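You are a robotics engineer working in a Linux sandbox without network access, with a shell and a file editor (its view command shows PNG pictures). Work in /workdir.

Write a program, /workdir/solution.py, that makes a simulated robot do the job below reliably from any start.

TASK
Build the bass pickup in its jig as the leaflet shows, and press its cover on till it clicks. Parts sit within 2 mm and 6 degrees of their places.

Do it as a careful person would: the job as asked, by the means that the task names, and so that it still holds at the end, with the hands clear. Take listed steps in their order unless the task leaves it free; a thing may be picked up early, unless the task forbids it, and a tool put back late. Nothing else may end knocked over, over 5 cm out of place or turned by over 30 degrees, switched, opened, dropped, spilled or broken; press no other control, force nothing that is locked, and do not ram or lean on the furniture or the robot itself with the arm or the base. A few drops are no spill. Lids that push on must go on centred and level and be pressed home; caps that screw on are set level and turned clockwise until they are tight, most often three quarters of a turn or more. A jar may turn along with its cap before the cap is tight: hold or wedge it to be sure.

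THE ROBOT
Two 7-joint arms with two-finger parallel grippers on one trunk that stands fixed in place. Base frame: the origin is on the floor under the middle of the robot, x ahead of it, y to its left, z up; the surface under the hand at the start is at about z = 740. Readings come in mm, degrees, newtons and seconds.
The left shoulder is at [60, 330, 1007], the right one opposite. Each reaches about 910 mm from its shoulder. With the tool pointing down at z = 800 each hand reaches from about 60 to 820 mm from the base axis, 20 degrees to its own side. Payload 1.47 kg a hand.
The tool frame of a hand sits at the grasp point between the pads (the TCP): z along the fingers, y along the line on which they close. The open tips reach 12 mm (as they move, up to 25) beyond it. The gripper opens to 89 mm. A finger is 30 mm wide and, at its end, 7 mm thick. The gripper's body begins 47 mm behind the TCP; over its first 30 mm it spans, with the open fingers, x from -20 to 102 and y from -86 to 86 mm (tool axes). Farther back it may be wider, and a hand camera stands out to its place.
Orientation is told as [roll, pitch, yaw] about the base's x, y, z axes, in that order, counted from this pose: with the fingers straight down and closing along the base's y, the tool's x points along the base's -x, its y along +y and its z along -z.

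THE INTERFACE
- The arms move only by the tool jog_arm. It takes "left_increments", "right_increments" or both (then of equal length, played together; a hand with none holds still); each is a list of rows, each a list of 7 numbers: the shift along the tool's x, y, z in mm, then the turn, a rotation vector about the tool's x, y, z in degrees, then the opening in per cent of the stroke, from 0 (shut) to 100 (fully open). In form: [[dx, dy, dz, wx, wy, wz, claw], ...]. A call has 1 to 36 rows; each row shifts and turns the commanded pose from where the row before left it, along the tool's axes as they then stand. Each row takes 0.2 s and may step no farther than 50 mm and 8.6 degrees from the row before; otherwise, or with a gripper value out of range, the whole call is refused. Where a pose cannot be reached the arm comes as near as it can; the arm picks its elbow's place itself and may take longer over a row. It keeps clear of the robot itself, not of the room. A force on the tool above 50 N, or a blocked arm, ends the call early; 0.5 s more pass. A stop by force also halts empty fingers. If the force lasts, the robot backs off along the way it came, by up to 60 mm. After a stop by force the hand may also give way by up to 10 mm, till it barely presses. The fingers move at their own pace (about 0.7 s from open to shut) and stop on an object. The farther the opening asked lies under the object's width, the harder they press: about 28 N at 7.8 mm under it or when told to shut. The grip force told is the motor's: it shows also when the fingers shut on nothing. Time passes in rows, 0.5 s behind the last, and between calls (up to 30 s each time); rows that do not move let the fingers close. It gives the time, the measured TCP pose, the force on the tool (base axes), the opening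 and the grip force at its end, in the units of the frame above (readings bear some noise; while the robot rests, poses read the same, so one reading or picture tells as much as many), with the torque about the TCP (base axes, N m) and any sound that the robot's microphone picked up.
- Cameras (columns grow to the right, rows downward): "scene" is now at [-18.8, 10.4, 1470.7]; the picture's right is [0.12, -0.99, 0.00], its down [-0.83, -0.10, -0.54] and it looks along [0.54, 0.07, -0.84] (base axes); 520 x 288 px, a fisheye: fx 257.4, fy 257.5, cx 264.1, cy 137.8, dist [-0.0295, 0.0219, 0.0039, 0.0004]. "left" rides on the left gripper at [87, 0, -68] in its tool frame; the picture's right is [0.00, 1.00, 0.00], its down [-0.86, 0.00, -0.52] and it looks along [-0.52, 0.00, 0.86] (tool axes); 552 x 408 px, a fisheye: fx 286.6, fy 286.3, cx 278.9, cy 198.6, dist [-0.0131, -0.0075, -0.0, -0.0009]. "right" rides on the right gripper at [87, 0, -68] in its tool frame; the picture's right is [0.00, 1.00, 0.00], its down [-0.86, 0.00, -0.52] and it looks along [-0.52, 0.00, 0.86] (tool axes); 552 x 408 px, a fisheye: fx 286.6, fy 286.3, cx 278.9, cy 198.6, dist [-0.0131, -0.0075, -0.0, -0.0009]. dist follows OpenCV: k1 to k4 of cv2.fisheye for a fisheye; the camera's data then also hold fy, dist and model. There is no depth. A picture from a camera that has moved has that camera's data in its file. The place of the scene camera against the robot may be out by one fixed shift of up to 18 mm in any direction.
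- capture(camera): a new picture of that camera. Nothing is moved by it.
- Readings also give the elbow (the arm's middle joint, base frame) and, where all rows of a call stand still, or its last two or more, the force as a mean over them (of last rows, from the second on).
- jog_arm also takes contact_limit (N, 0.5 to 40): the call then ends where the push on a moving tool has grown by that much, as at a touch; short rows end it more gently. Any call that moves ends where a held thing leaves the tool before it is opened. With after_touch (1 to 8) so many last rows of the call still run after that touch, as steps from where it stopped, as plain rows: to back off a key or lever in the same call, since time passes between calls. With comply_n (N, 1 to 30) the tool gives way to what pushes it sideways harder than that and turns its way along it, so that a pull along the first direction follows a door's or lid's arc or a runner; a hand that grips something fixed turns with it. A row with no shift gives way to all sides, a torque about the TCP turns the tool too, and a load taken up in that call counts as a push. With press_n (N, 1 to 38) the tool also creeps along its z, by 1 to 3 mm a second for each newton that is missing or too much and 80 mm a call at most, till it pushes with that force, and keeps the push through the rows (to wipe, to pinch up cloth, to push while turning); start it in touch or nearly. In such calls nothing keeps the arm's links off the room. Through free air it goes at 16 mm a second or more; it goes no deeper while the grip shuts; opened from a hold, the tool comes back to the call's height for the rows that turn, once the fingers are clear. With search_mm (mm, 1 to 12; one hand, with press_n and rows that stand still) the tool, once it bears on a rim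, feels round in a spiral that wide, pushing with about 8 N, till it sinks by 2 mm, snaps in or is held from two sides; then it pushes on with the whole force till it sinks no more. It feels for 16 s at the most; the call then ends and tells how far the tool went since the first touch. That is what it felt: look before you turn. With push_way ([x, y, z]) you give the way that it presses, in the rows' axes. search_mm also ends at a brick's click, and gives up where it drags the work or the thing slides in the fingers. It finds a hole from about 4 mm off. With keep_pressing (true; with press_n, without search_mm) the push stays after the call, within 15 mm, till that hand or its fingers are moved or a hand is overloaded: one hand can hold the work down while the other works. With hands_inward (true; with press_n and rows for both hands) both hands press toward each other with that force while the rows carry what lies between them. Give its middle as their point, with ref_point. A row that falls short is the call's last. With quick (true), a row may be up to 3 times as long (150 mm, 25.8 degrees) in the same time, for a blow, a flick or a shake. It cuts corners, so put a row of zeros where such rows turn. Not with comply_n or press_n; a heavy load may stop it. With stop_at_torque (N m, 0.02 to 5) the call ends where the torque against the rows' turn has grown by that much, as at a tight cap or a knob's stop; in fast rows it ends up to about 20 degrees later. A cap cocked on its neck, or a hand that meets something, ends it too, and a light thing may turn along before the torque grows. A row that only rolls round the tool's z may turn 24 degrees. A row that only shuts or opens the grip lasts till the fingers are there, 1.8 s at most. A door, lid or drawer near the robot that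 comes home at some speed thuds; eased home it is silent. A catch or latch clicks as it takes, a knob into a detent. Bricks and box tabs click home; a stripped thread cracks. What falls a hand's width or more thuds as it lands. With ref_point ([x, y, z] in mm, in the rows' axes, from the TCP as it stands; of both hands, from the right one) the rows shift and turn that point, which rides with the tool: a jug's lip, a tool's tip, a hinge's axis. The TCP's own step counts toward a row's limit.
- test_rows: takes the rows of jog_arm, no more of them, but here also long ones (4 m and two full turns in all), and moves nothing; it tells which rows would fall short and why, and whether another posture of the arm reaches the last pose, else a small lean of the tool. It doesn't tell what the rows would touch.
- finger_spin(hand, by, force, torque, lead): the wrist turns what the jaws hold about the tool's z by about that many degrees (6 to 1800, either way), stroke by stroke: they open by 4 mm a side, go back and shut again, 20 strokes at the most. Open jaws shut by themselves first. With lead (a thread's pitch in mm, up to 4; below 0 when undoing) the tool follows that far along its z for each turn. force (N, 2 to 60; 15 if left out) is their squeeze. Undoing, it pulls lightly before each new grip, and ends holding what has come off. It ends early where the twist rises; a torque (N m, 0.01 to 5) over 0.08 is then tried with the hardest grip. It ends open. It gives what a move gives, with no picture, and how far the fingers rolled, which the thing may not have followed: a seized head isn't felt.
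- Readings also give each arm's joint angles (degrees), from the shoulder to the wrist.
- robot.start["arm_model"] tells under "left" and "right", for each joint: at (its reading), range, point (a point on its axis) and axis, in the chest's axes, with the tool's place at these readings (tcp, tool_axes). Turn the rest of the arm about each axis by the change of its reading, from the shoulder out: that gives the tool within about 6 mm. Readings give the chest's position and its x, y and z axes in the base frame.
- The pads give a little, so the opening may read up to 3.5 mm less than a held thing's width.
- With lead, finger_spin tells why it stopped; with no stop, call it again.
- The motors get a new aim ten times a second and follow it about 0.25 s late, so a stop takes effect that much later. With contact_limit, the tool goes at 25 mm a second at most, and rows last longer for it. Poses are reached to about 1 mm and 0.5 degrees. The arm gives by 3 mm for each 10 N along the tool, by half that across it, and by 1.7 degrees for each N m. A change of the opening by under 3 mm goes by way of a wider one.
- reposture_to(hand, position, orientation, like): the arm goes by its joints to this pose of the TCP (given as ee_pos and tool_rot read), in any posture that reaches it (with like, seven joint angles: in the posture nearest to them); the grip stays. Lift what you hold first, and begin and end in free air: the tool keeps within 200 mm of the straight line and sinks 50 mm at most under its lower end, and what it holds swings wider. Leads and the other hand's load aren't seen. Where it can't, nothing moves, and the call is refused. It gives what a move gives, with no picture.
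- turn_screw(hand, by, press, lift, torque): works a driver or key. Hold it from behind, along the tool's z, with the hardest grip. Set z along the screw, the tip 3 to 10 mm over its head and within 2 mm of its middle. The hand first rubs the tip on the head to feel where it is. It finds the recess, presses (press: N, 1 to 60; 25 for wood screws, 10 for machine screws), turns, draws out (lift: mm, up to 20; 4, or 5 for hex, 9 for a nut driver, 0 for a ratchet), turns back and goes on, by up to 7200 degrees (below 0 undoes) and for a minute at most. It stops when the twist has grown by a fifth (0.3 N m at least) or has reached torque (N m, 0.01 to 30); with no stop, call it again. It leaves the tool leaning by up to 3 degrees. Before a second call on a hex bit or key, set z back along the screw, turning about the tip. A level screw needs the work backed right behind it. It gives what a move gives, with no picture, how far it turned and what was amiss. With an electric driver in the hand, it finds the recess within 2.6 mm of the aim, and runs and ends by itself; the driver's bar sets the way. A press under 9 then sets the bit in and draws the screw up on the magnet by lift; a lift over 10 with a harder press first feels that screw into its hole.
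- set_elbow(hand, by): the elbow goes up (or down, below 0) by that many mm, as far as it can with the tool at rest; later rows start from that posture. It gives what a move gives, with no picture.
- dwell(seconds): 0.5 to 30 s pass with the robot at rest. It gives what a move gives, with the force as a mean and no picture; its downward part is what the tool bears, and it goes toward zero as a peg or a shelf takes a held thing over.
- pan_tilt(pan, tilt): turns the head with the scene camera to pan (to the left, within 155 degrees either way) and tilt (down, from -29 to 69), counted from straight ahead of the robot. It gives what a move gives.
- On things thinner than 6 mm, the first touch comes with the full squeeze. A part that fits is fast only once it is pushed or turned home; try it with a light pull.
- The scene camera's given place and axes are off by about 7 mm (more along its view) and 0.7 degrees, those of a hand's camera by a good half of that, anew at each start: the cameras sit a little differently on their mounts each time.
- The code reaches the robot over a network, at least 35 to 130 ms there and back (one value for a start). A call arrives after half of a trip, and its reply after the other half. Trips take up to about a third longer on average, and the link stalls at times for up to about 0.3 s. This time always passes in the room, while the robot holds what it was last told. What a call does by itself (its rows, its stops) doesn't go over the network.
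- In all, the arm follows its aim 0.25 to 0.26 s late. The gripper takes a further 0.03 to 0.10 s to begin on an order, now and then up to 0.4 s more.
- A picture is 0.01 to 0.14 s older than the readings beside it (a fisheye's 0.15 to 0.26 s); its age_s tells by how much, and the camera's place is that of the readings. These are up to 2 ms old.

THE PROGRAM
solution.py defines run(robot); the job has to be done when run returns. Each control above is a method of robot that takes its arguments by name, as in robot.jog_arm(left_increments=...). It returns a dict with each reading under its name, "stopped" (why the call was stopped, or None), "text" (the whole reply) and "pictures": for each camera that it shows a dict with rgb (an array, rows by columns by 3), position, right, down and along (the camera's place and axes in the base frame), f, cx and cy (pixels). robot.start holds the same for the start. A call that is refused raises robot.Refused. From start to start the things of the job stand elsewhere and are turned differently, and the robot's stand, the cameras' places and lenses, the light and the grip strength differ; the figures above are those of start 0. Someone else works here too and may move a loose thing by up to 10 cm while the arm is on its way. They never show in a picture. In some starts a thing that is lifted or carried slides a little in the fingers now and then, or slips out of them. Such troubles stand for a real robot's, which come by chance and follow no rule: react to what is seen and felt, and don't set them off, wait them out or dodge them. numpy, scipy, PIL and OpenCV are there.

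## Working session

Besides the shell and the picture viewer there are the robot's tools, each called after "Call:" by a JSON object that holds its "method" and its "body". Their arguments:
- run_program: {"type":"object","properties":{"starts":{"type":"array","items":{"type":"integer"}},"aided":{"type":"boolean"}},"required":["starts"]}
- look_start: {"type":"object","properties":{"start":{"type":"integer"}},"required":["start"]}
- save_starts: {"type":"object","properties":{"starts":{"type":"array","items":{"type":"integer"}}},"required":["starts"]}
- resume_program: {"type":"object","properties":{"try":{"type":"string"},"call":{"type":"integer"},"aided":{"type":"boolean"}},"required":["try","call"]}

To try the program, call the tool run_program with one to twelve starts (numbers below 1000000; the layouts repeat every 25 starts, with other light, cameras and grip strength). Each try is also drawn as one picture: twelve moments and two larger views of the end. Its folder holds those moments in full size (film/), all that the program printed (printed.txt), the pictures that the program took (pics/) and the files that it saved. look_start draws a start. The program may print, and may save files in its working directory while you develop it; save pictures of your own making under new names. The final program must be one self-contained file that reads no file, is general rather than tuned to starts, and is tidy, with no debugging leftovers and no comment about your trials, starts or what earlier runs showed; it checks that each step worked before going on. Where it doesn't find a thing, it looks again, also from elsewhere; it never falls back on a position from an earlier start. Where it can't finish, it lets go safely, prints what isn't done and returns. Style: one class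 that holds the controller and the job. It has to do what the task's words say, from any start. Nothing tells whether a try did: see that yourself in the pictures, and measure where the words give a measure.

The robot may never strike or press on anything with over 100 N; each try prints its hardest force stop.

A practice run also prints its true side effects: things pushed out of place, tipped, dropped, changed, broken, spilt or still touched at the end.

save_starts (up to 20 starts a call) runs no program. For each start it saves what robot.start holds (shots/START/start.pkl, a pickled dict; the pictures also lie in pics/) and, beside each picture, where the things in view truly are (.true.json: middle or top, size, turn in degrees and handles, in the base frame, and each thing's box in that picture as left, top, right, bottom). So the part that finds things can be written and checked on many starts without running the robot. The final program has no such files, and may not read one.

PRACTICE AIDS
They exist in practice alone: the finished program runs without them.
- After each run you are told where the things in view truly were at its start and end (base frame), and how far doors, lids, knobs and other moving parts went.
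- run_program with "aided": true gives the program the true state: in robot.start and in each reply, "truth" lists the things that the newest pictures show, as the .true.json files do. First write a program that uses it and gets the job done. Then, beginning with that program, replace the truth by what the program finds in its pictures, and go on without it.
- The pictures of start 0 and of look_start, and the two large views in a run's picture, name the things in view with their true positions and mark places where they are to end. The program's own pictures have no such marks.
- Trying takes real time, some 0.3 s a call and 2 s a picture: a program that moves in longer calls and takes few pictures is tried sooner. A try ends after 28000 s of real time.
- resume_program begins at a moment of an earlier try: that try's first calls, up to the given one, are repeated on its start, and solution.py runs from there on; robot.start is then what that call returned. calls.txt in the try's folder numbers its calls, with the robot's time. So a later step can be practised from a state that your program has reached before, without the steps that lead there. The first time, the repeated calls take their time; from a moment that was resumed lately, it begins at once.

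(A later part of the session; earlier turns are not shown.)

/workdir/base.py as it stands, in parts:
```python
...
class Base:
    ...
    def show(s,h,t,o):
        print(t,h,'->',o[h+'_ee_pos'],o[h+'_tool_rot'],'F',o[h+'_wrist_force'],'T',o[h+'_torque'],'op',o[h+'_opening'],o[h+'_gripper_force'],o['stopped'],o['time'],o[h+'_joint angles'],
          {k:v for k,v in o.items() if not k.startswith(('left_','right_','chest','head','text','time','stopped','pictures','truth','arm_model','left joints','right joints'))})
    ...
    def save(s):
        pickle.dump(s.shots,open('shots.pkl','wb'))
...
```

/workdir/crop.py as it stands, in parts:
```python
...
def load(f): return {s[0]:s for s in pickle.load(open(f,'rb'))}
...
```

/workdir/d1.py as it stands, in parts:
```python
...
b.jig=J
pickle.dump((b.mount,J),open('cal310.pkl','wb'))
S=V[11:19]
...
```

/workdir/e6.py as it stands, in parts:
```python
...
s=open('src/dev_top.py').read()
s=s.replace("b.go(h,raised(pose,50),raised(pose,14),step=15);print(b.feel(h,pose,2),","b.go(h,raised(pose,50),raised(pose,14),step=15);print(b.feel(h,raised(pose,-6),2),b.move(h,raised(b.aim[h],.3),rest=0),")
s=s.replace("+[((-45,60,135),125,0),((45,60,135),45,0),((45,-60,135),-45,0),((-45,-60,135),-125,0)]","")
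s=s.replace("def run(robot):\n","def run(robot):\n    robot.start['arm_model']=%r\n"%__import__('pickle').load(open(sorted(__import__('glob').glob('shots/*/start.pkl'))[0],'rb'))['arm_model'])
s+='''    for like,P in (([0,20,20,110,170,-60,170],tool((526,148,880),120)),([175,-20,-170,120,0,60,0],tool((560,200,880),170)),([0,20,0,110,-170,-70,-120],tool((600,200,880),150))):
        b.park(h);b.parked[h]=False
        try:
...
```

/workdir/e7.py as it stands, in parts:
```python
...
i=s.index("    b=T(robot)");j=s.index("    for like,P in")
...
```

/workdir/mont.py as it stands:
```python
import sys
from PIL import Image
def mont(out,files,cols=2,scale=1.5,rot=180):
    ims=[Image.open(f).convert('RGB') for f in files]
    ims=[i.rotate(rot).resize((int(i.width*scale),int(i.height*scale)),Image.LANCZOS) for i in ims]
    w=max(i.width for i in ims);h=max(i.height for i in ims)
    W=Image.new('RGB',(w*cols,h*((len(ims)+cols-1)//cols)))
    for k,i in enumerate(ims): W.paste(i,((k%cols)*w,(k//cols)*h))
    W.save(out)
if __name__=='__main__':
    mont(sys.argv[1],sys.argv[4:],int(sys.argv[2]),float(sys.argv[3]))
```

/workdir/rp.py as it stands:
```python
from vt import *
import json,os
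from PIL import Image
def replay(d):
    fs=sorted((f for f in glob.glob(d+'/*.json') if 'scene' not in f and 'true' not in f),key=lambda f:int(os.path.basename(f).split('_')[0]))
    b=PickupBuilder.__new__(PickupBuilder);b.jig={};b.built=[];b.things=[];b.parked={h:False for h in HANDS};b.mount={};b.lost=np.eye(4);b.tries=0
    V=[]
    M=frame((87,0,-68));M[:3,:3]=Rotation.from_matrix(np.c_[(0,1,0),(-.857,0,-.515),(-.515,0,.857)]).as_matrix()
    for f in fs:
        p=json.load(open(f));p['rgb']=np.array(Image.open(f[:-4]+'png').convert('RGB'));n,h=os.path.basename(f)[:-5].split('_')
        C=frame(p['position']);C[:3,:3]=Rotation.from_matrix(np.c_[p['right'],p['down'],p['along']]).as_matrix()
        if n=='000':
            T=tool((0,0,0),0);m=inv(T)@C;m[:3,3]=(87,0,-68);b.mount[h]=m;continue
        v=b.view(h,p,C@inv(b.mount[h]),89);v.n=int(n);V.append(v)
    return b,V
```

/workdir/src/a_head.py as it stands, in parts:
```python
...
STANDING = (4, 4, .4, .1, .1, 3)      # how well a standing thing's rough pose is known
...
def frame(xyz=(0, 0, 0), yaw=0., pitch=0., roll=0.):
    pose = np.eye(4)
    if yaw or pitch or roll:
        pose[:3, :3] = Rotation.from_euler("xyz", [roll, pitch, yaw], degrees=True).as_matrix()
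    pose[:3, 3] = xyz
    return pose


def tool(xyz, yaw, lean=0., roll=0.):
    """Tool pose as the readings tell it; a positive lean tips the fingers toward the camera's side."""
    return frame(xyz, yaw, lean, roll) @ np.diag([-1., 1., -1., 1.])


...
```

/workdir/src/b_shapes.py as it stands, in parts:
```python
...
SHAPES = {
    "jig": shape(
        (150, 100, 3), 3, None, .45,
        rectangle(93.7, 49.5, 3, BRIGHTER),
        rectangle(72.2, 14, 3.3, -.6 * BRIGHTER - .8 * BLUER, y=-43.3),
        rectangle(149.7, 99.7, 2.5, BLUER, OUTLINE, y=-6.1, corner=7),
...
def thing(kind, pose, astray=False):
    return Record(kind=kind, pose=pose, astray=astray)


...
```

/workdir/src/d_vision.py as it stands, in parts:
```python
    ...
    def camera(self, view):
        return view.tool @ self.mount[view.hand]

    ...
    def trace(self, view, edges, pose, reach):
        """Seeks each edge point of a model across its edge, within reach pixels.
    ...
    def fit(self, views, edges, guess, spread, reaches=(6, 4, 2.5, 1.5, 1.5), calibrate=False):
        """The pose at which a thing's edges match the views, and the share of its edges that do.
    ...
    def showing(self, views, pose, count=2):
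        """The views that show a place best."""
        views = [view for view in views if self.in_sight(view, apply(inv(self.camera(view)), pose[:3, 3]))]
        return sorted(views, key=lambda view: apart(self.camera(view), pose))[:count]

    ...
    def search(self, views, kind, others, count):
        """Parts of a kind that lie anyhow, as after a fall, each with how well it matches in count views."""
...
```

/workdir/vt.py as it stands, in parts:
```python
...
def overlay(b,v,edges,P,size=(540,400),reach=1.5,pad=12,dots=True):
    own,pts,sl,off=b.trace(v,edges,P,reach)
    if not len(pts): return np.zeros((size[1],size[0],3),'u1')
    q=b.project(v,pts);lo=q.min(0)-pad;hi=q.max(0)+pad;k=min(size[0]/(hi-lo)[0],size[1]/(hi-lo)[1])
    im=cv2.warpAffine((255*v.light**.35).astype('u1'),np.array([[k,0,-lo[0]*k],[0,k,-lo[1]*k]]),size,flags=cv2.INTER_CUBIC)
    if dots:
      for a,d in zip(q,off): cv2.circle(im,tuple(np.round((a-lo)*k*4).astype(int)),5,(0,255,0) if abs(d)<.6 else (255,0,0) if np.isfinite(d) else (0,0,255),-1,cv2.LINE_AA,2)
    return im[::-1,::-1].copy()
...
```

```bash
cd /workdir; cat > ex.py <<'E'
import glob,numpy as np,os,sys
from PIL import Image
R=[]
for d in sorted(glob.glob('shots/*')+glob.glob('runs/048*')):
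    for h in('left','right'):
        f=d+'/pics/000_%s.png'%h
        if not os.path.exists(f):
            import pickle;a=pickle.load(open(d+'/start.pkl','rb'))['pictures'][h]['rgb']
        else: a=np.array(Image.open(f).convert('RGB'))
        L=(a/255.)**2.2;bl=np.log(L[...,2]+.004)-np.log(L[...,0]+.004);m=bl>.45
        R.append((np.median(L[m][:,1]) if m.sum()>500 else np.nan,np.median(L[398:406,250:310,1]),np.median(bl[m]),d.split('/')[-1],h))
R.sort(key=lambda r:np.nan_to_num(r[0]))
print(len(R));
for r in R[:10]+R[-14:]: print('%.3f %.3f %.2f %s %s'%r)
print(np.nanpercentile([r[0] for r in R],(1,5,25,50,75,95,99)))
E
python3 ex.py; python3 mont.py v/a.png 4 .7 keep310/{000_left,000_right,046_right,051_right}.png
```

```text
112
0.066 0.194 0.94 4 right
0.076 0.259 0.65 404 right
0.080 0.184 0.82 11 right
0.080 0.220 0.48 407 right
0.080 0.221 0.98 414 right
0.082 0.212 0.64 404 left
0.087 0.342 0.57 17 left
0.087 0.239 0.75 8 right
0.092 0.276 0.89 2 right
0.092 0.267 0.80 417 right
0.208 0.263 0.52 048_start302 left
0.208 0.415 0.50 403 right
0.212 0.470 0.62 16 left
0.216 0.284 0.49 15 left
0.216 0.649 0.89 21 left
0.220 0.891 0.94 048_start305 left
0.220 0.465 0.88 1 left
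0.220 0.302 0.71 16 right
0.220 0.160 0.54 20 right
0.223 0.330 0.64 21 right
0.239 0.592 0.92 402 right
0.243 0.220 0.83 22 left
0.476 0.482 0.71 048_start310 right
0.476 0.482 0.71 310 right
[0.07639836 0.08488208 0.11261849 0.14050137 0.17677432 0.21951972
 0.45050537]
```

View /workdir/v/a.png

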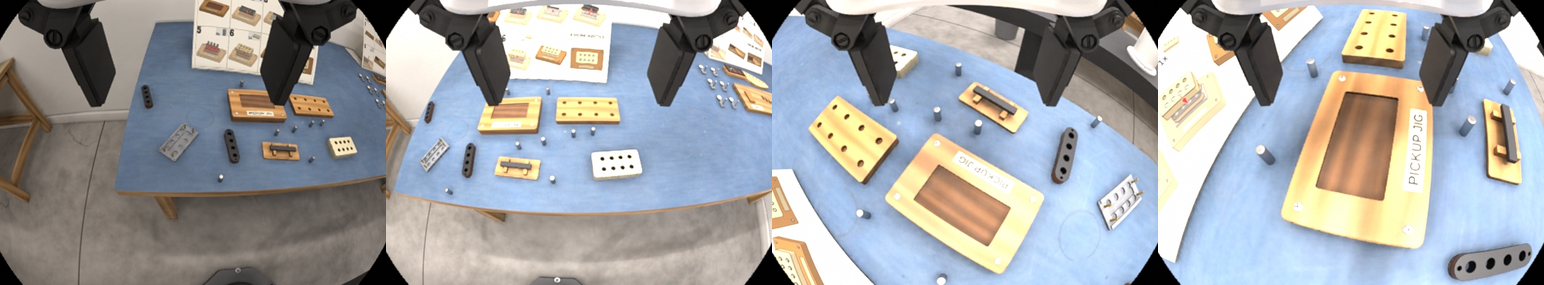

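```bash
cd /workdir; cat > d2.py <<'E'
from rp import *
b,V=replay('keep310');b.mount,b.jig=pickle.load(open('cal310.pkl','rb'))
out=[]
for v in V[27:]:
    z=b.camera(v)[2,3]
    if abs(z-999)<5:
        if out and out[-1]!='SURVEY': out.append('SURVEY')
    else: out.append('%d%s(%d,%d,%d)'%(v.n,v.hand[0],*v.tool[:3,3]))
s=' '.join(out).split('SURVEY')
for x in s[:10]: print(x[:900]);print()
E
python3 d2.py
```

```text
140l(557,260,857) 144l(558,261,792) 156l(673,61,797) 168l(674,60,825) 

 231l(670,53,841) 237l(615,50,836) 244l(671,65,841) 250l(660,63,841) 257l(528,18,842) 263l(472,21,836) 270l(532,29,841) 276l(516,30,843) 283l(547,134,843) 289l(489,128,836) 296l(547,146,842) 302l(532,143,842) 308l(533,23,854) 

 368l(509,34,842) 374l(453,40,836) 381l(512,46,842) 387l(497,46,841) 394l(523,146,841) 400l(464,140,836) 406l(524,158,843) 413l(509,156,841) 

 439r(693,-210,893) 

 472l(547,7,841) 478l(488,12,838) 485l(547,18,841) 491l(533,19,841) 498l(564,115,842) 504l(507,113,838) 510l(564,130,842) 516l(551,128,841) 522l(530,17,854) 526l(533,18,800) 536l(674,56,799) 

 666r(575,-100,835) 672r(538,-144,830) 678r(566,-80,835) 685r(555,-97,837) 691l(556,-90,854) 695l(552,-89,798) 705l(674,45,800) 

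 832l(563,92,851) 836l(563,90,798) 848l(674,48,802) 

 974l(550,-78,854) 978l(551,-78,797) 989l(673,58,802) 

 1116l(561,88,841) 1122l(504,88,838) 1128l(561,101,842) 1134l(549,99,843) 1139l(547,89,854) 1143l(547,89,798) 1153l(674,67,801) 1174l(674,59,855) 1178l(673,58,800) 1187l(672,58,854) 1190l(672,58,854) 1193l(545,140,851) 1197l(546,141,796) 1208l(687,58,819) 1219l(686,59,824) 1225l(704,354,857) 1229l(705,355,796) 1239l(663,57,823) 1255l(664,56,822) 1260l(465,174,855) 1264l(462,175,799) 1274l(688,117,833) 1282l(684,88,823) 1287l(503,-59,855) 1292l(503,-57,796) 1302l(687,110,833) 1311l(686,68,823) 1316l(576,21,853) 1320l(578,22,796) 1330l(687,110,831) 1338l(686,50,822) 1343l(592,-31,855) 1347l(592,-32,797) 1357l(691,109,831) 1366l(686,29,823) 1372l(611,-96,853) 1376l(612,-97,796) 1386l(693,116,832) 1404l(662,87,824) 1409l(613,-137,854) 1413l(615,-137,799) 1423l(679,115,832) 1431l(659,70,824) 1436l(743,-26,853) 1440l(741,-25,800) 1451l(669,122,832) 1468l(655,54,825) 1474l(754,89,854) 1478l(753

 1557l(656,26,841) 1563l(600,24,836) 1569l(659,37,842) 1575l(645,38,843) 
```

Call:
{"method": "save_starts", "body": {"starts": [420,421,422,423,424,425,426,427,428,429,430,431,432,433,434,435,436,437,438,439]}}

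```text
shots/420: start.pkl, pics/000_scene.true.json, pics/000_right.true.json, pics/000_left.true.json
shots/421: start.pkl, pics/000_scene.true.json, pics/000_right.true.json, pics/000_left.true.json
shots/422: start.pkl, pics/000_scene.true.json, pics/000_right.true.json, pics/000_left.true.json
shots/423: start.pkl, pics/000_scene.true.json, pics/000_right.true.json, pics/000_left.true.json
shots/424: start.pkl, pics/000_scene.true.json, pics/000_right.true.json, pics/000_left.true.json
shots/425: start.pkl, pics/000_scene.true.json, pics/000_right.true.json, pics/000_left.true.json
shots/426: start.pkl, pics/000_scene.true.json, pics/000_right.true.json, pics/000_left.true.json
shots/427: start.pkl, pics/000_scene.true.json, pics/000_right.true.json, pics/000_left.true.json
shots/428: start.pkl, pics/000_scene.true.json, pics/000_right.true.json, pics/000_left.true.json
shots/429: start.pkl, pics/000_scene.true.json, pics/000_right.true.json, pics/000_left.true.json
shots/430: start.pkl, pics/000_scene.true.json, pics/000_right.true.json, pics/000_left.true.json
shots/431: start.pkl, pics/000_scene.true.json, pics/000_right.true.json, pics/000_left.true.json
shots/432: start.pkl, pics/000_scene.true.json, pics/000_right.true.json, pics/000_left.true.json
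shots/433: start.pkl, pics/000_scene.true.json, pics/000_right.true.json, pics/000_left.true.json
shots/434: start.pkl, pics/000_scene.true.json, pics/000_right.true.json, pics/000_left.true.json
shots/435: start.pkl, pics/000_scene.true.json, pics/000_right.true.json, pics/000_left.true.json
shots/436: start.pkl, pics/000_scene.true.json, pics/000_right.true.json, pics/000_left.true.json
shots/437: start.pkl, pics/000_scene.true.json, pics/000_right.true.json, pics/000_left.true.json
shots/438: start.pkl, pics/000_scene.true.json, pics/000_right.true.json, pics/000_left.true.json
shots/439: start.pkl, pics/000_scene.true.json, pics/000_right.true.json, pics/000_left.true.json
```

Call:
{"method": "save_starts", "body": {"starts": [435,460,485,510,535,560,585,610,440,441,442,443,444,445,446,447,448,449,450,451]}}

```text
shots/435: start.pkl, pics/000_scene.true.json, pics/000_right.true.json, pics/000_left.true.json
shots/460: start.pkl, pics/000_scene.true.json, pics/000_right.true.json, pics/000_left.true.json
shots/485: start.pkl, pics/000_scene.true.json, pics/000_right.true.json, pics/000_left.true.json
shots/510: start.pkl, pics/000_scene.true.json, pics/000_right.true.json, pics/000_left.true.json
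shots/535: start.pkl, pics/000_scene.true.json, pics/000_right.true.json, pics/000_left.true.json
shots/560: start.pkl, pics/000_scene.true.json, pics/000_right.true.json, pics/000_left.true.json
shots/585: start.pkl, pics/000_scene.true.json, pics/000_right.true.json, pics/000_left.true.json
shots/610: start.pkl, pics/000_scene.true.json, pics/000_right.true.json, pics/000_left.true.json
shots/440: start.pkl, pics/000_scene.true.json, pics/000_right.true.json, pics/000_left.true.json
shots/441: start.pkl, pics/000_scene.true.json, pics/000_right.true.json, pics/000_left.true.json
shots/442: start.pkl, pics/000_scene.true.json, pics/000_right.true.json, pics/000_left.true.json
shots/443: start.pkl, pics/000_scene.true.json, pics/000_right.true.json, pics/000_left.true.json
shots/444: start.pkl, pics/000_scene.true.json, pics/000_right.true.json, pics/000_left.true.json
shots/445: start.pkl, pics/000_scene.true.json, pics/000_right.true.json, pics/000_left.true.json
shots/446: start.pkl, pics/000_scene.true.json, pics/000_right.true.json, pics/000_left.true.json
shots/447: start.pkl, pics/000_scene.true.json, pics/000_right.true.json, pics/000_left.true.json
shots/448: start.pkl, pics/000_scene.true.json, pics/000_right.true.json, pics/000_left.true.json
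shots/449: start.pkl, pics/000_scene.true.json, pics/000_right.true.json, pics/000_left.true.json
shots/450: start.pkl, pics/000_scene.true.json, pics/000_right.true.json, pics/000_left.true.json
shots/451: start.pkl, pics/000_scene.true.json, pics/000_right.true.json, pics/000_left.true.json
```

```bash
cd /workdir; python3 ex.py; python3 mont.py v/a.png 3 1.1 keep310/{526_left,536_left,705_left,848_left,989_left,1153_left}.png
```

```text
190
0.056 0.122 0.74 585 left
0.064 0.154 0.75 610 left
0.066 0.194 0.94 4 right
0.076 0.259 0.65 404 right
0.078 0.167 0.88 421 right
0.080 0.184 0.82 11 right
0.080 0.220 0.48 407 right
0.080 0.221 0.98 414 right
0.080 0.080 0.83 426 left
0.080 0.157 0.85 585 right
0.220 0.160 0.54 20 right
0.220 0.157 0.90 428 left
0.220 0.227 0.79 442 right
0.223 0.330 0.64 21 right
0.223 0.394 0.78 436 right
0.227 0.767 0.87 432 left
0.231 0.164 0.57 446 right
0.235 0.867 0.72 438 left
0.239 0.592 0.92 402 right
0.243 0.220 0.83 22 left
0.263 0.173 0.90 434 right
0.276 0.354 0.52 446 left
0.476 0.482 0.71 048_start310 right
0.476 0.482 0.71 310 right
[0.06554059 0.08120698 0.11195479 0.13609855 0.17013837 0.22331041
 0.29787072]
```

View /workdir/v/a.png

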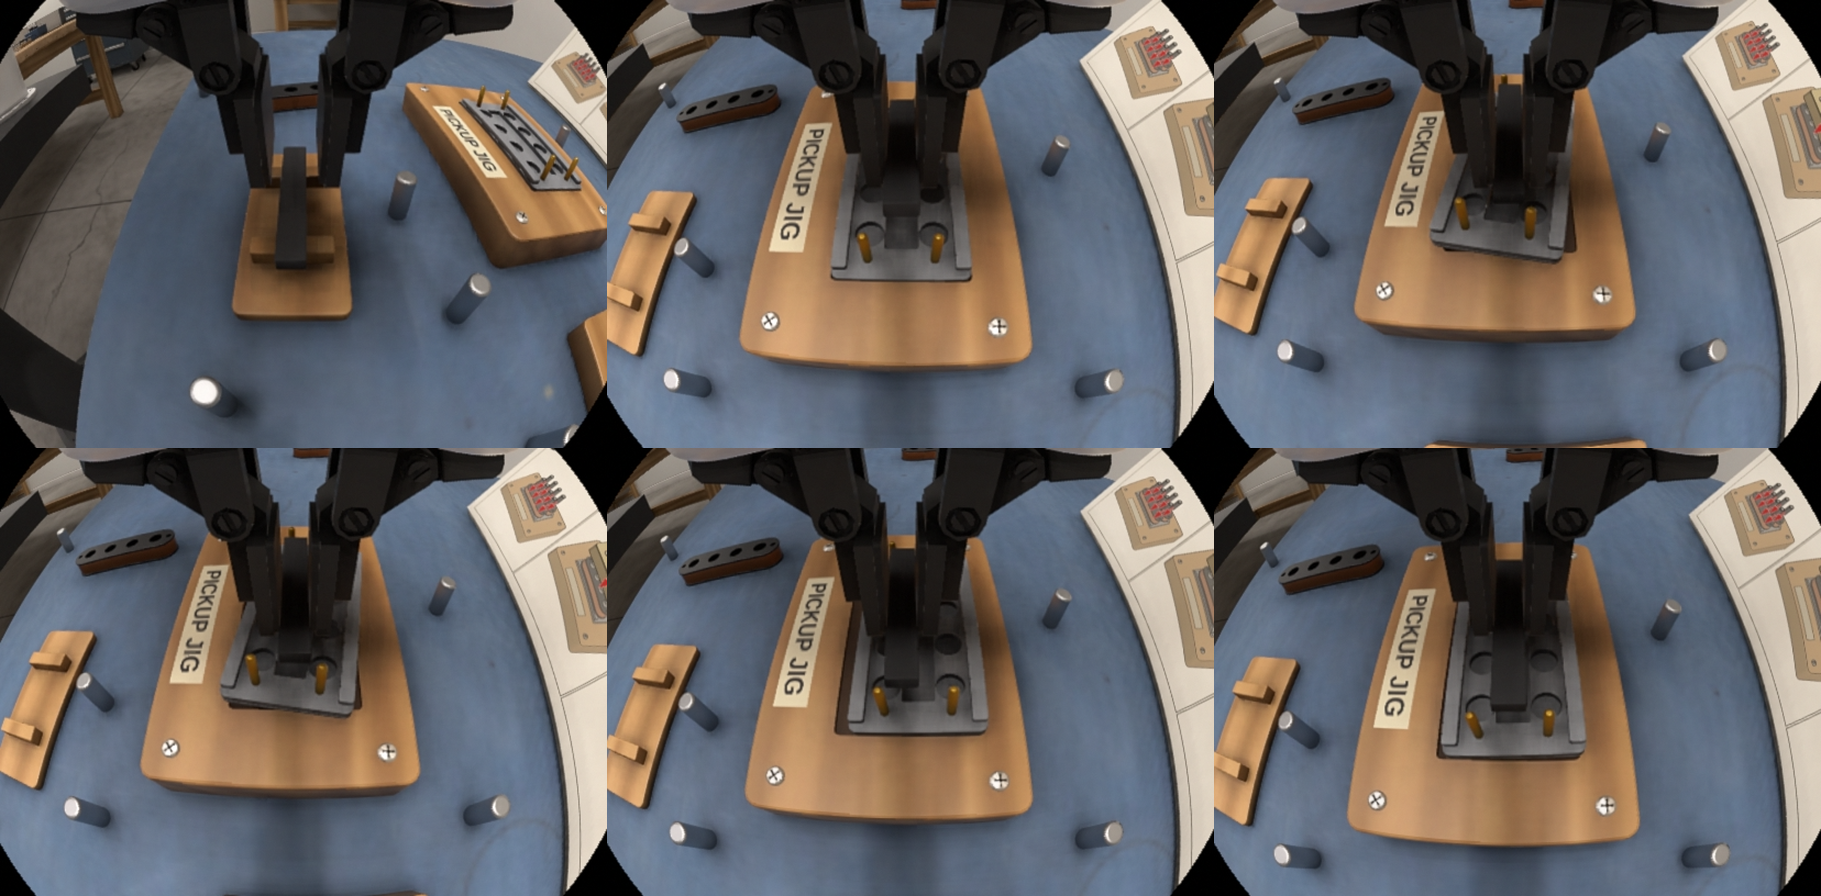

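```bash
cd /workdir; cat > d3.py <<'E'
from rp import *
b,V=replay('keep310');b.mount,b.jig=pickle.load(open('cal310.pkl','rb'))
P=frame((537,-184,740),94);ims=[]
vs=sorted([v for v in V if v.hand=='right' and b.showing([v],P)],key=lambda v:norm(b.camera(v)[:3,3]-P[:3,3]))
for v in vs[:5]+[w for w in V if w.n==84]:
    Q,m=b.fit([v],SHAPES['cover'].edges,P,STANDING);own,pts,sl,off=b.trace(v,SHAPES['cover'].edges,Q,2.5)
    hole=(abs(own[:,0])<36)&(abs(own[:,1])<20)
    print(v.n,round(norm(b.camera(v)[:3,3]-P[:3,3])),show(Q),round(m,2),'holes',np.nanpercentile(off[hole],(10,50,90)),'outline',np.nanpercentile(off[~hole],(10,50,90)))
    ims.append(overlay(b,v,SHAPES['cover'].edges,Q))
from PIL import Image
Image.fromarray(np.vstack([np.hstack(ims[:3]),np.hstack(ims[3:])])).save('v/a.png')
N={v.n:v for v in V}
others=[thing('jig',b.jig['left'])]
for ns in ((257,263,270,276),(472,478,485,491)):
    b.lost=frame((531,22,760))
    for oth in (others,others+[thing('rest',frame((531,20,740),85))]):
        print(ns,len(oth),[(round(m,2),show(i.pose)) for m,i in sorted(b.search([N[n] for n in ns],'bar',oth,4),key=lambda e:-e[0])[:1]])
E
python3 d3.py
```

```text
678 190 [ 537.37 -184.26  740.      0.03   -0.01   94.51] 0.83 holes [-0.83 -0.43  0.  ] outline [-0.09  0.07  0.17]
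672 211 [ 536.7  -183.74  740.37    0.     -0.     94.24] 0.83 holes [-0.89 -0.44 -0.07] outline [-0.02  0.16  0.45]
685 229 [ 537.45 -183.82  740.24    0.02    0.01   94.2 ] 0.74 holes [-0.84 -0.46  0.09] outline [0.1  0.28 0.4 ]
666 239 [ 536.91 -183.5   740.29    0.01    0.06   94.28] 0.58 holes [-1.08 -0.75  0.02] outline [-0.03  0.14  0.65]
1749 257 [ 536.13 -184.74  740.57   -0.     -0.01   94.59] 0.63 holes [-1.81 -0.9   0.02] outline [-0.1   0.26  0.52]
84 261 [ 536.47 -184.59  740.7     0.01   -0.     94.71] 0.6 holes [-1.22 -0.68 -0.3 ] outline [0.04 0.37 0.66]
(257, 263, 270, 276) 1 []
(257, 263, 270, 276) 2 [(np.float64(0.88), array([531.47,  20.11, 753.89,   0.5 ,  -0.1 ,  85.  ]))]
(472, 478, 485, 491) 1 [(np.float64(0.47), array([527.85,  20.44, 747.99,   3.2 ,  18.5 ,  95.14]))]
(472, 478, 485, 491) 2 [(np.float64(0.92), array([531.25,  20.12, 754.15,   0.47,   0.17,  85.11]))]
```

View /workdir/v/a.png

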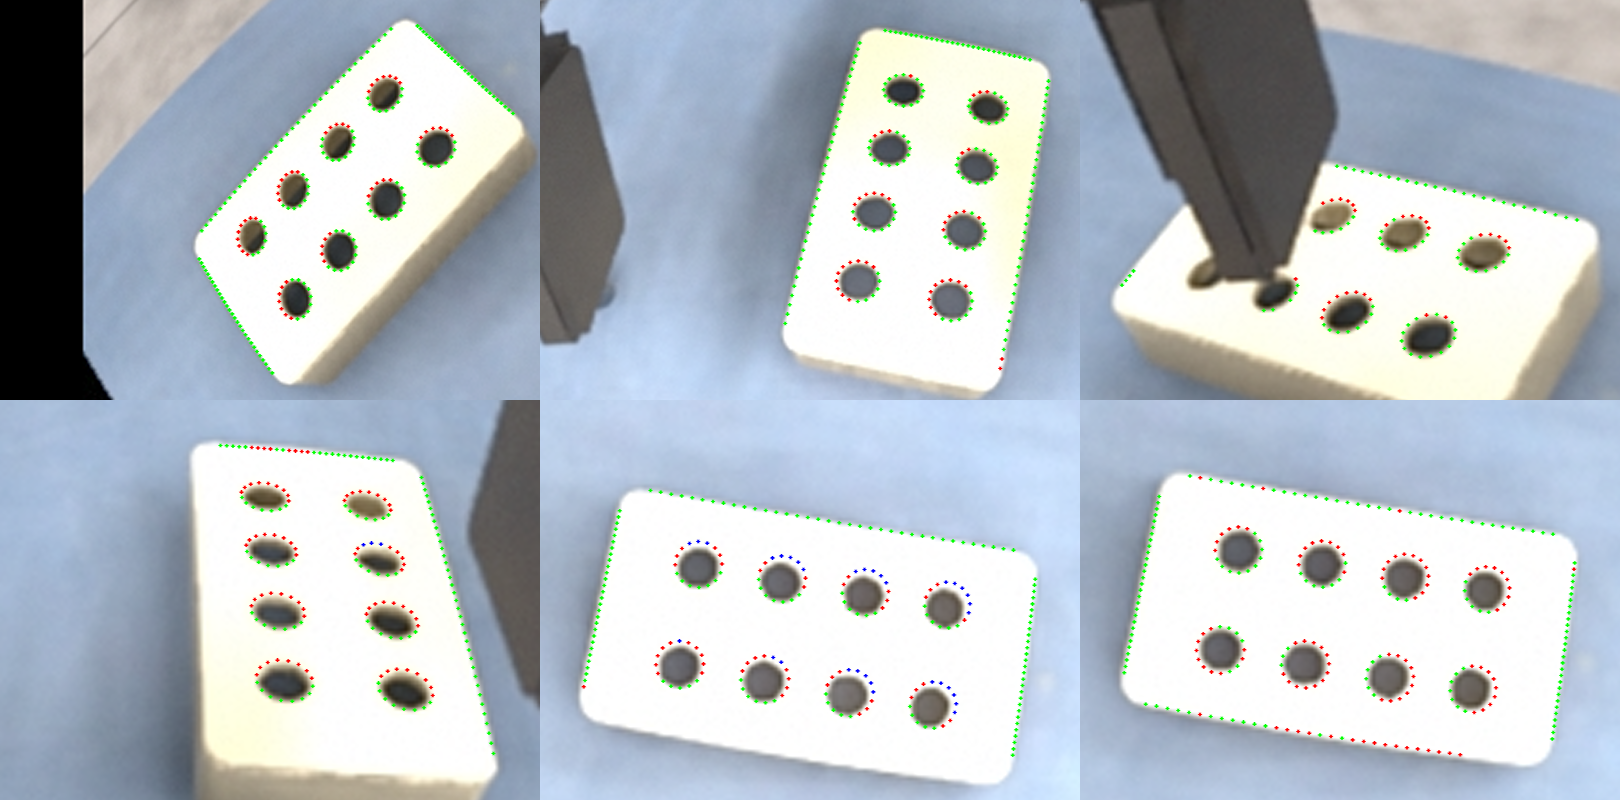

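```bash
cd /workdir; ls; wc -l src/*; cat mk.sh; cat src/d_vision.py
```

```text
ba1.py
ba2.py
base.py
base2.py
built
cal310.pkl
crop.py
d1.py
d2.py
d3.py
data.py
e1.py
e2.py
e3.py
e4.py
e5.py
e6.py
e7.py
ed.py
ef.py
ex.py
fd.py
final_v1.py
final_v2.py
fp.py
geo.py
gs.py
head.tmp
hp.py
keep.pkl
keep310
lay.py
layouts.json
lg.py
lg.sh
m1.py
m2.py
m3.py
m4.py
mc.py
mk.sh
mont.py
pa.py
pics
pr.sh
rp.py
runs
se.py
sh.py
shots
sim.pkl
sim.py
sim1.txt
solution.py
src
src_v1
src_v2
src_v3
src_v4
src_v5
src_v6
src_v7
st.py
start0
t.py
t10.py
t11.py
t12.py
t2.py
t3.py
t4.py
t5.py
t6.py
t7.py
t8.py
t9.py
uw.py
v
vt.py
   111 src/a_head.py
   213 src/b_shapes.py
    24 src/c_init.py
   192 src/c_motion.py
   254 src/d_vision.py
    99 src/dev_bar.py
    75 src/dev_base.py
    33 src/dev_collect.py
    34 src/dev_drop.py
    13 src/dev_init.py
    26 src/dev_lean.py
    34 src/dev_post.py
    94 src/dev_run.py
    23 src/dev_top.py
   223 src/e_plan.py
   369 src/f_job.py
     4 src/final.py
  1821 total
#!/bin/bash
# ./mk.sh tail...   or  ./mk.sh drop "WHICH={0:1};STOP=1;ROWS=(4,28);SEED=0"
cd /workdir; cat src/a_head.py src/b_shapes.py src/c_init.py src/c_motion.py src/d_vision.py src/e_plan.py src/f_job.py > solution.py
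if [ "$1" = drop ]; then cat src/dev_run.py src/dev_drop.py >> solution.py; echo "$2" >> solution.py; else cat src/${1:-dev_run}.py >> solution.py; fi
python3 -c "import solution" && wc -l solution.py
    # ------------------------------------------------------------------ seeing

    def look(self, hand):
        self.call("dwell", seconds=.5)
        return self.view(hand, self.robot.capture(camera=hand)["pictures"][hand], self.pose(hand), self.opening(hand))

    def view(self, hand, picture, pose, opening):
        light = ((picture["rgb"] / 255.) ** 2.2).astype("f4")
        return Record(hand=hand, lens=picture, tool=pose, opening=opening, light=light,
                      table_blue=np.percentile(np.log(light[::4, ::4] + .004) @ COLOUR_AXES[1], 92))

    def camera(self, view):
        return view.tool @ self.mount[view.hand]

    def project(self, view, points):
        """Pixels of points that are given in the camera's frame."""
        lens = view.lens
        radius = np.hypot(points[..., 0], points[..., 1]) + 1e-9
        angle = np.arctan2(radius, points[..., 2])
        scale = angle * np.polyval([*lens["dist"][::-1], 1], np.minimum(angle, 1.3) ** 2) / radius
        return points[..., :2] * scale[..., None] * (lens["f"], lens["fy"]) + (lens["cx"], lens["cy"])

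    def in_sight(self, view, points):
        """Which points (camera frame) lie in the picture, and neither behind the gripper nor the jig nor the coils."""
        pixels, size = self.project(view, points), np.array(view.light.shape[1::-1])
        seen = (abs(pixels - size / 2) < size / 2 - 5).all(-1) & (norm(pixels - size / 2, axis=-1) < .52 * size[0])
        mount = self.mount[view.hand]
        rays = points @ mount[:3, :3].T
        seen &= rays[..., 2] > -.4 * rays[..., 0]
        gap, tip = view.opening / 2, fingertip(view.opening)
        for side in (-1, 1):
            for corners in (((-17, gap + .5, -70), (17, gap + 17, tip + 2)), ((-25, gap, -70), (25, 90, tip - 36))):
                seen &= passes(mount, points, np.multiply(corners, (1, side, 1)))
        if self.jig:
            eye = inv(self.jig[view.hand]) @ self.camera(view)
            seen &= passes(eye, points, [(-75, -56, -30), (75, 44, 3)]) | (apply(eye, points)[..., 2] > -5)
            if len(self.built) > 3:
                seen &= passes(eye, points, [(-39, -22, 3), (39, 22, 20)])
        return seen

    def trace(self, view, edges, pose, reach):
        """Seeks each edge point of a model across its edge, within reach pixels.

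        Returns the points that should show (own and camera frame), how their pixels move across the edge
        with a shift in the camera's frame, and how far off the edges were found (nan: not found).
        """
        relative = inv(self.camera(view)) @ pose
        toward = (inv(relative)[:3, 3] - edges[:, :3]) * (1, 1, edges[:, 5].any())
        facing = (toward * edges[:, 3:6]).sum(1) / norm(toward, axis=1)
        points = apply(relative, edges[:, :3])
        steep = norm(np.cross(edges[:, 6:9] @ relative[:3, :3].T, points), axis=1) > .2 * norm(points, axis=1)
        shown = (facing > edges[:, -2]) & (facing < edges[:, -1]) & steep & self.in_sight(view, points)
        edges, points = edges[shown], points[shown]
        if not shown.any():
            return points, points, points, np.zeros(0)
        pixels = self.project(view, points)
        slopes = (self.project(view, points[:, None] + .01 * np.eye(3)) - pixels[:, None]) / .01
        outward, along = (np.einsum("nk,nkp->np", edges[:, i:i + 3] @ relative[:3, :3].T, slopes) for i in (3, 6))
        along /= norm(along, axis=1, keepdims=True)
        across = along[:, ::-1] * (-1, 1)
        across *= np.sign((across * outward).sum(1, keepdims=True))
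        steps = np.arange(-reach - 2, reach + 2.1, .25)
        probes = (pixels[:, None] + steps[:, None] * across[:, None])
        profile = sum(cv2.remap(view.light, (probes + side * along[:, None]).astype("f4"), None, cv2.INTER_CUBIC)
                      for side in (-.7, 0, .7)) / 3
        tint = abs(view.table_blue - np.log(profile.clip(0) + .004) @ COLOUR_AXES[1] - GREY)
        profile = np.dstack([profile / (profile.mean(1, keepdims=True) + .004) @ COLOUR_AXES.T, tint])
        rise = 4 * gaussian_filter1d((profile * edges[:, None, 9:12]).sum(2), 2, order=1)
        peaks = (rise > np.roll(rise, 1, 1)) & (rise >= np.roll(rise, -1, 1)) & (abs(steps) <= reach)
        best = np.argmax(peaks * rise * (1 - .5 * (steps / reach) ** 2), 1).clip(1, len(steps) - 2)
        before, peak, after = (rise[np.arange(len(best)), best + i] for i in (-1, 0, 1))
        offset = steps[best] + .125 * (before - after) / np.minimum(before - 2 * peak + after, -1e-9)
        offset[(peak < .025) | (abs(offset) > reach)] = np.nan
        return edges[:, :3], points, np.einsum("nkp,np->nk", slopes, across), offset

    def fit(self, views, edges, guess, spread, reaches=(6, 4, 2.5, 1.5, 1.5), calibrate=False):
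        """The pose at which a thing's edges match the views, and the share of its edges that do.

        spread tells how far it may be from guess (3 shifts, 3 turns, in its own frame).
        With calibrate, the camera's mount is fitted too.
        """
        hand, pose = views[0].hand, guess
        units = np.tile([1] * 3 + [np.pi / 180] * 3, 2)
        spread = np.r_[spread, (4, 4, 4, 1, 1, 1) if calibrate else (1e-6,) * 6] * units
        mount = self.mount[hand]
        for reach in reaches:
            rows, offsets = [], []
            for view in views:
                own, points, slope, offset = self.trace(view, edges, pose, reach)
                turned = slope @ (inv(self.camera(view)) @ pose)[:3, :3]
                rows.append(np.c_[turned, np.cross(own, turned), -slope, -np.cross(points, slope)] * spread)
                offsets.append(offset)
            rows, offsets = np.vstack(rows), np.concatenate(offsets)
            found = np.isfinite(offsets)
            rows, change = rows[found], np.zeros(12)
            strayed = np.r_[untwist(inv(guess) @ pose), untwist(inv(mount) @ self.mount[hand])] / spread
            for scale in (reach, reach / 3, reach / 5, reach / 5):
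                weighted = rows.T * 2 / (1 + ((offsets[found] - rows @ change) / scale) ** 2)
                change = np.linalg.solve(weighted @ rows + np.eye(12), weighted @ offsets[found] - strayed)
            pose = pose @ twist((change * spread)[:6])
            if calibrate:
                self.mount[hand] = self.mount[hand] @ twist((change * spread)[6:])
        near = np.maximum(.6, .4 * norm(rows[:, :3] / spread[:3], axis=1))
        return pose, (abs(offsets[found] - rows @ change) < near).sum() / max(len(offsets), 20)

    def slopes(self, views, corner, cell, size, z):
        """A map of the plane at height z, merged from the views: where and which way its colours change."""
        spots = np.meshgrid(*[low + cell * (np.arange(count // 4) * 4 + 1.5) for low, count in zip(corner, size)], [z])
        spots = np.stack(spots, -1)[:, :, 0]
        field, weights = np.zeros((6, size[1], size[0]), "f4"), .01
        for view in views:
            points = apply(inv(self.camera(view)), spots)
            weight = self.in_sight(view, points) * np.exp(-(norm(spots - self.camera(view)[:3, 3], axis=-1) ** 2
                                                            - (self.camera(view)[2, 3] - z) ** 2) / 130 ** 2)
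            weight, pixels = (cv2.resize(a.astype("f4"), size) for a in (weight, self.project(view, points)))
            light = cv2.GaussianBlur(view.light, (0, 0), .5 * cell)
            colours = np.log(cv2.remap(light, pixels, None, cv2.INTER_LINEAR) + .004) @ COLOUR_AXES.T.astype("f4")
            tint = abs(view.table_blue - colours[..., 1] - GREY).astype("f4")
            for i, colour in enumerate((colours[..., 0], colours[..., 1], tint)):
                dx, dy = (cv2.Sobel(colour, -1, *way, scale=1 / 8) for way in ((1, 0), (0, 1)))
                field[2 * i:2 * i + 2] += np.array([dx, dy]) * (weight / np.sqrt(dx * dx + dy * dy + .008))
            weights = weights + weight
        return field / weights

    def seek(self, views, kind, edges, foot):
        """Rough poses, best first, of things of a kind that stand at the height foot."""
        model = SHAPES[kind]
        nadirs = np.array([self.camera(view)[:2, 3] for view in views])
        cell, corner = max(1.5, model.size[0] / 50), nadirs.min(0) - 200
        width, height = (4 * int(extent / cell / 4) for extent in nadirs.max(0) + 200 - corner)
        edges = edges[abs(edges[:, 2] - model.face) < 3]
        half = int(norm(edges[:, :2], axis=1).max() / cell) + 1
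        field = self.slopes(views, corner, cell, (width, height), foot + model.face)
        field = np.pad(field, [(0, 0), (half, half), (half, half)])
        edges = edges[::1 + len(edges) // 90]
        best, yaws = np.zeros((2, height, width), "f4")
        for yaw in model.yaws:
            turn, score = frame(yaw=yaw)[:2, :2].T, np.zeros_like(best)
            places = np.round(edges[:, :2] @ turn / cell).astype(int) + half
            shares = (edges[:, 9:12, None] * (edges[:, 3:5] @ turn)[:, None]).reshape(-1, 6) / abs(edges[:, 9:12]).sum()
            for i, channel in np.argwhere(shares):
                x, y = places[i]
                cv2.scaleAdd(field[channel, y:y + height, x:x + width], shares[i, channel], score, score)
            yaws[score > best], best = yaw, np.maximum(best, score)
        peaks = np.argwhere((best == cv2.dilate(best, np.ones((9, 9)))) & (best > .25))
        return [(frame((*(corner + cell * np.array([x, y])), foot), yaws[y, x]), best[y, x])
                for y, x in sorted(peaks, key=lambda peak: -best[tuple(peak)])]

    def colours(self, view, points):
        """The logarithm of the colour at some points."""
        pixels = self.project(view, apply(inv(self.camera(view)), points)).astype("f4")
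        return np.log(cv2.remap(view.light, pixels[None], None, cv2.INTER_LINEAR)[0] + .004)

    def warmth(self, view, points):
        """How much warmer than the table's the colour at some points is."""
        return view.table_blue - self.colours(view, points) @ COLOUR_AXES[1]

    def showing(self, views, pose, count=2):
        """The views that show a place best."""
        views = [view for view in views if self.in_sight(view, apply(inv(self.camera(view)), pose[:3, 3]))]
        return sorted(views, key=lambda view: apart(self.camera(view), pose))[:count]

    def has_colour(self, view, item):
        model = SHAPES[item.kind]
        face = [(x * model.size[0], y * model.size[1], model.face) for x in (-.22, 0, .22) for y in (-.3, .3)]
        return (abs(self.warmth(view, apply(item.pose, face)) - model.warmth) < .4).mean() >= .5

    def looks_like(self, view, item):
        """Whether a part has its colour; the bar must also be dark, and a fallen pole gleam from end to end."""
        def brightness(points):
            return self.colours(view, apply(item.pose, points)) @ COLOUR_AXES[0]

        if item.kind == "fallen pole":
            ray = apply(inv(item.pose), self.camera(view)[:3, 3])
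            ray /= norm(ray[1:])
            across, crest = np.array([0, ray[2], -ray[1]]), ray * (0, 4.5, 4.5) + (0, 0, 4.75)
            points = [crest + (x, 0, 0) + y * across
                      for x in (-16, -8, -4, 0, 4, 8, 16) for y in (-7, -4, -2, -1, 0, 1, 2, 4, 7)]
            bright = brightness(points).reshape(7, 9)
            gleam, sides = bright[:, 2:-2].max(1), np.c_[bright[:, :2].min(1), bright[:, -2:].min(1)]
            grey = abs(self.warmth(view, apply(item.pose, points)) - GREY).reshape(7, 9)[:, 2:-2] < .4
            return (grey[1:-1].mean() > .8 and np.ptp(gleam[1:-1]) < .6
                    and np.median((gleam[:, None] - sides)[1:-1], 0).min() > .3
                    and all(gleam[i] < gleam[3] - .5 or grey[i].mean() < .5 for i in (0, -1)))
        model = SHAPES[item.kind]
        top = np.array([(x, y * model.size[1], model.face) for x in range(-28, 29, 7) for y in (-.2, 0, .2)])
        if item.kind == "fallen coil":
            return np.median(self.warmth(view, apply(item.pose, top))) > COPPER
        if "bar" in item.kind:
            top = top[self.in_sight(view, apply(inv(self.camera(view)) @ item.pose, top))]
            dark = np.median(brightness(rectangle(80, 37, 3, BRIGHTER)[:, :3])) - .5
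            return len(top) > 12 and (
                (brightness(top) < dark) & (abs(self.warmth(view, apply(item.pose, top)) - GREY) < .3)).mean() > .8
        return self.has_colour(view, item)

    def stands_free(self, view, item):
        """Whether enough table shows round a thing of a plain shape to tell it from a shadow or a glint."""
        around = rectangle(*SHAPES[item.kind].size[:2] + 14, 0, BLUER)[:, :3]
        return (self.warmth(view, apply(item.pose, around)) < .35).mean() >= {"pole": .2, "bar": .7}.get(item.kind, 0)

    def find(self, views, kind, count, others, foot, on=None):
        """Up to count things of a kind that stand at the height foot, clear of the others and perhaps on a thing."""
        found, model = [], SHAPES[kind]
        places = ((pose, score) for pose, score in self.seek(views, kind, model.edges, foot)
                  if all(beside(other, pose[:3, 3]) > 2 for other in found + others)
                  and (not on or beside(on, pose[:3, 3]) < 2)
                  and (not self.jig or abs(pose[1, 3] - self.jig["left"][1, 3]) < BENCH))
        for pose, score in islice(places, count + 12):
            near = [views] if kind == "leaflet" else [[view] for view in self.showing(views, raised(pose, model.face))]
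            for shown in near:
                fitted, match = self.fit(shown, model.edges, pose, model.spread)
                item = thing(kind, fitted)
                if match * score > model.least and (not model.warmth or self.has_colour(shown[0], item)
                                                    and (on or self.stands_free(shown[0], item))):
                    found.append(thing(kind, level(fitted)))
                    break
            if len(found) == count:
                break
        return found

    def rests(self, item, others):
        """Whether a part could lie as it seems to: neither inside of the other things nor afloat over them."""
        table, points = self.table("left"), points_of(others)
        under = [face_of(other)[2, 3] - 3 * (other.kind in ("jig", "baseplate")) for other in others
                 if beside(other, item.pose[:3, 3]) < -3 and item.kind != "cover"
                 and not (item.kind == "pole" and other.kind in ("coil", "pole"))]
        support = points[beside(item, points) < 3, 2].max(initial=table)
        return (item.pose[2, 2] > .6 and item.pose[2, 3] > max(under + [table - 2]) - 2.5
                and table - 4 < corners_of(item)[:, 2].min() < support + 4)

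    def search(self, views, kind, others, count):
        """Parts of a kind that lie anyhow, as after a fall, each with how well it matches in count views."""
        twins = [face_of(other)[:3, 3] for other in others if other.kind in kind]
        face, spread, places, found = frame((0, 0, SHAPES[kind].face)), ASTRAY[kind], [], []
        looks = LOOKS[kind] if kind in ("bar", "fallen pole") else LOOKS[kind][-1:]
        for view, dz, hint in product(views, (0, 10, 20, 30, 40), HINTS[kind]):
            eye = self.camera(view)[:3, 3]
            for pose, score in self.seek([view], kind, hint, self.table(view.hand) + dz)[:20]:
                ray = (pose @ face)[:3, 3] - eye
                if (all(norm(np.cross(ray, twin - eye)) > 7 * norm(ray) for twin in twins)
                        and self.looks_like(view, thing(kind, pose))):
                    places.append((score - min(apart(pose, self.lost), 200) / 1000, view, pose))
        slants = [(0, 0)] + [(0, -15), (0, 15)] * (spread[3] > 5) + [(-15, 0), (15, 0)] * (spread[4] > 5)
        for score, view, pose in sorted(places, key=lambda place: -place[0])[:30]:
            shown = self.showing([other for other in views if other.hand == view.hand], pose @ face, count)
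            for edges, slant in product(looks, slants * (len(shown) > 1)):
                guess = self.fit([view], edges, pose @ face @ frame((0, 0, 0), 0, *slant) @ inv(face), spread)[0]
                fitted, match = self.fit(shown, edges, guess, spread, (8, 6, 4, 2.5, 1.5, 1.5))
                item = thing(kind, fitted, astray=True)
                if (match > (.62 if kind == "pole" else .45) and self.rests(item, others)
                        and sum(self.looks_like(other, item) for other in shown) >= max(2, len(shown) / 2)):
                    found.append((match, item))
        return found
```

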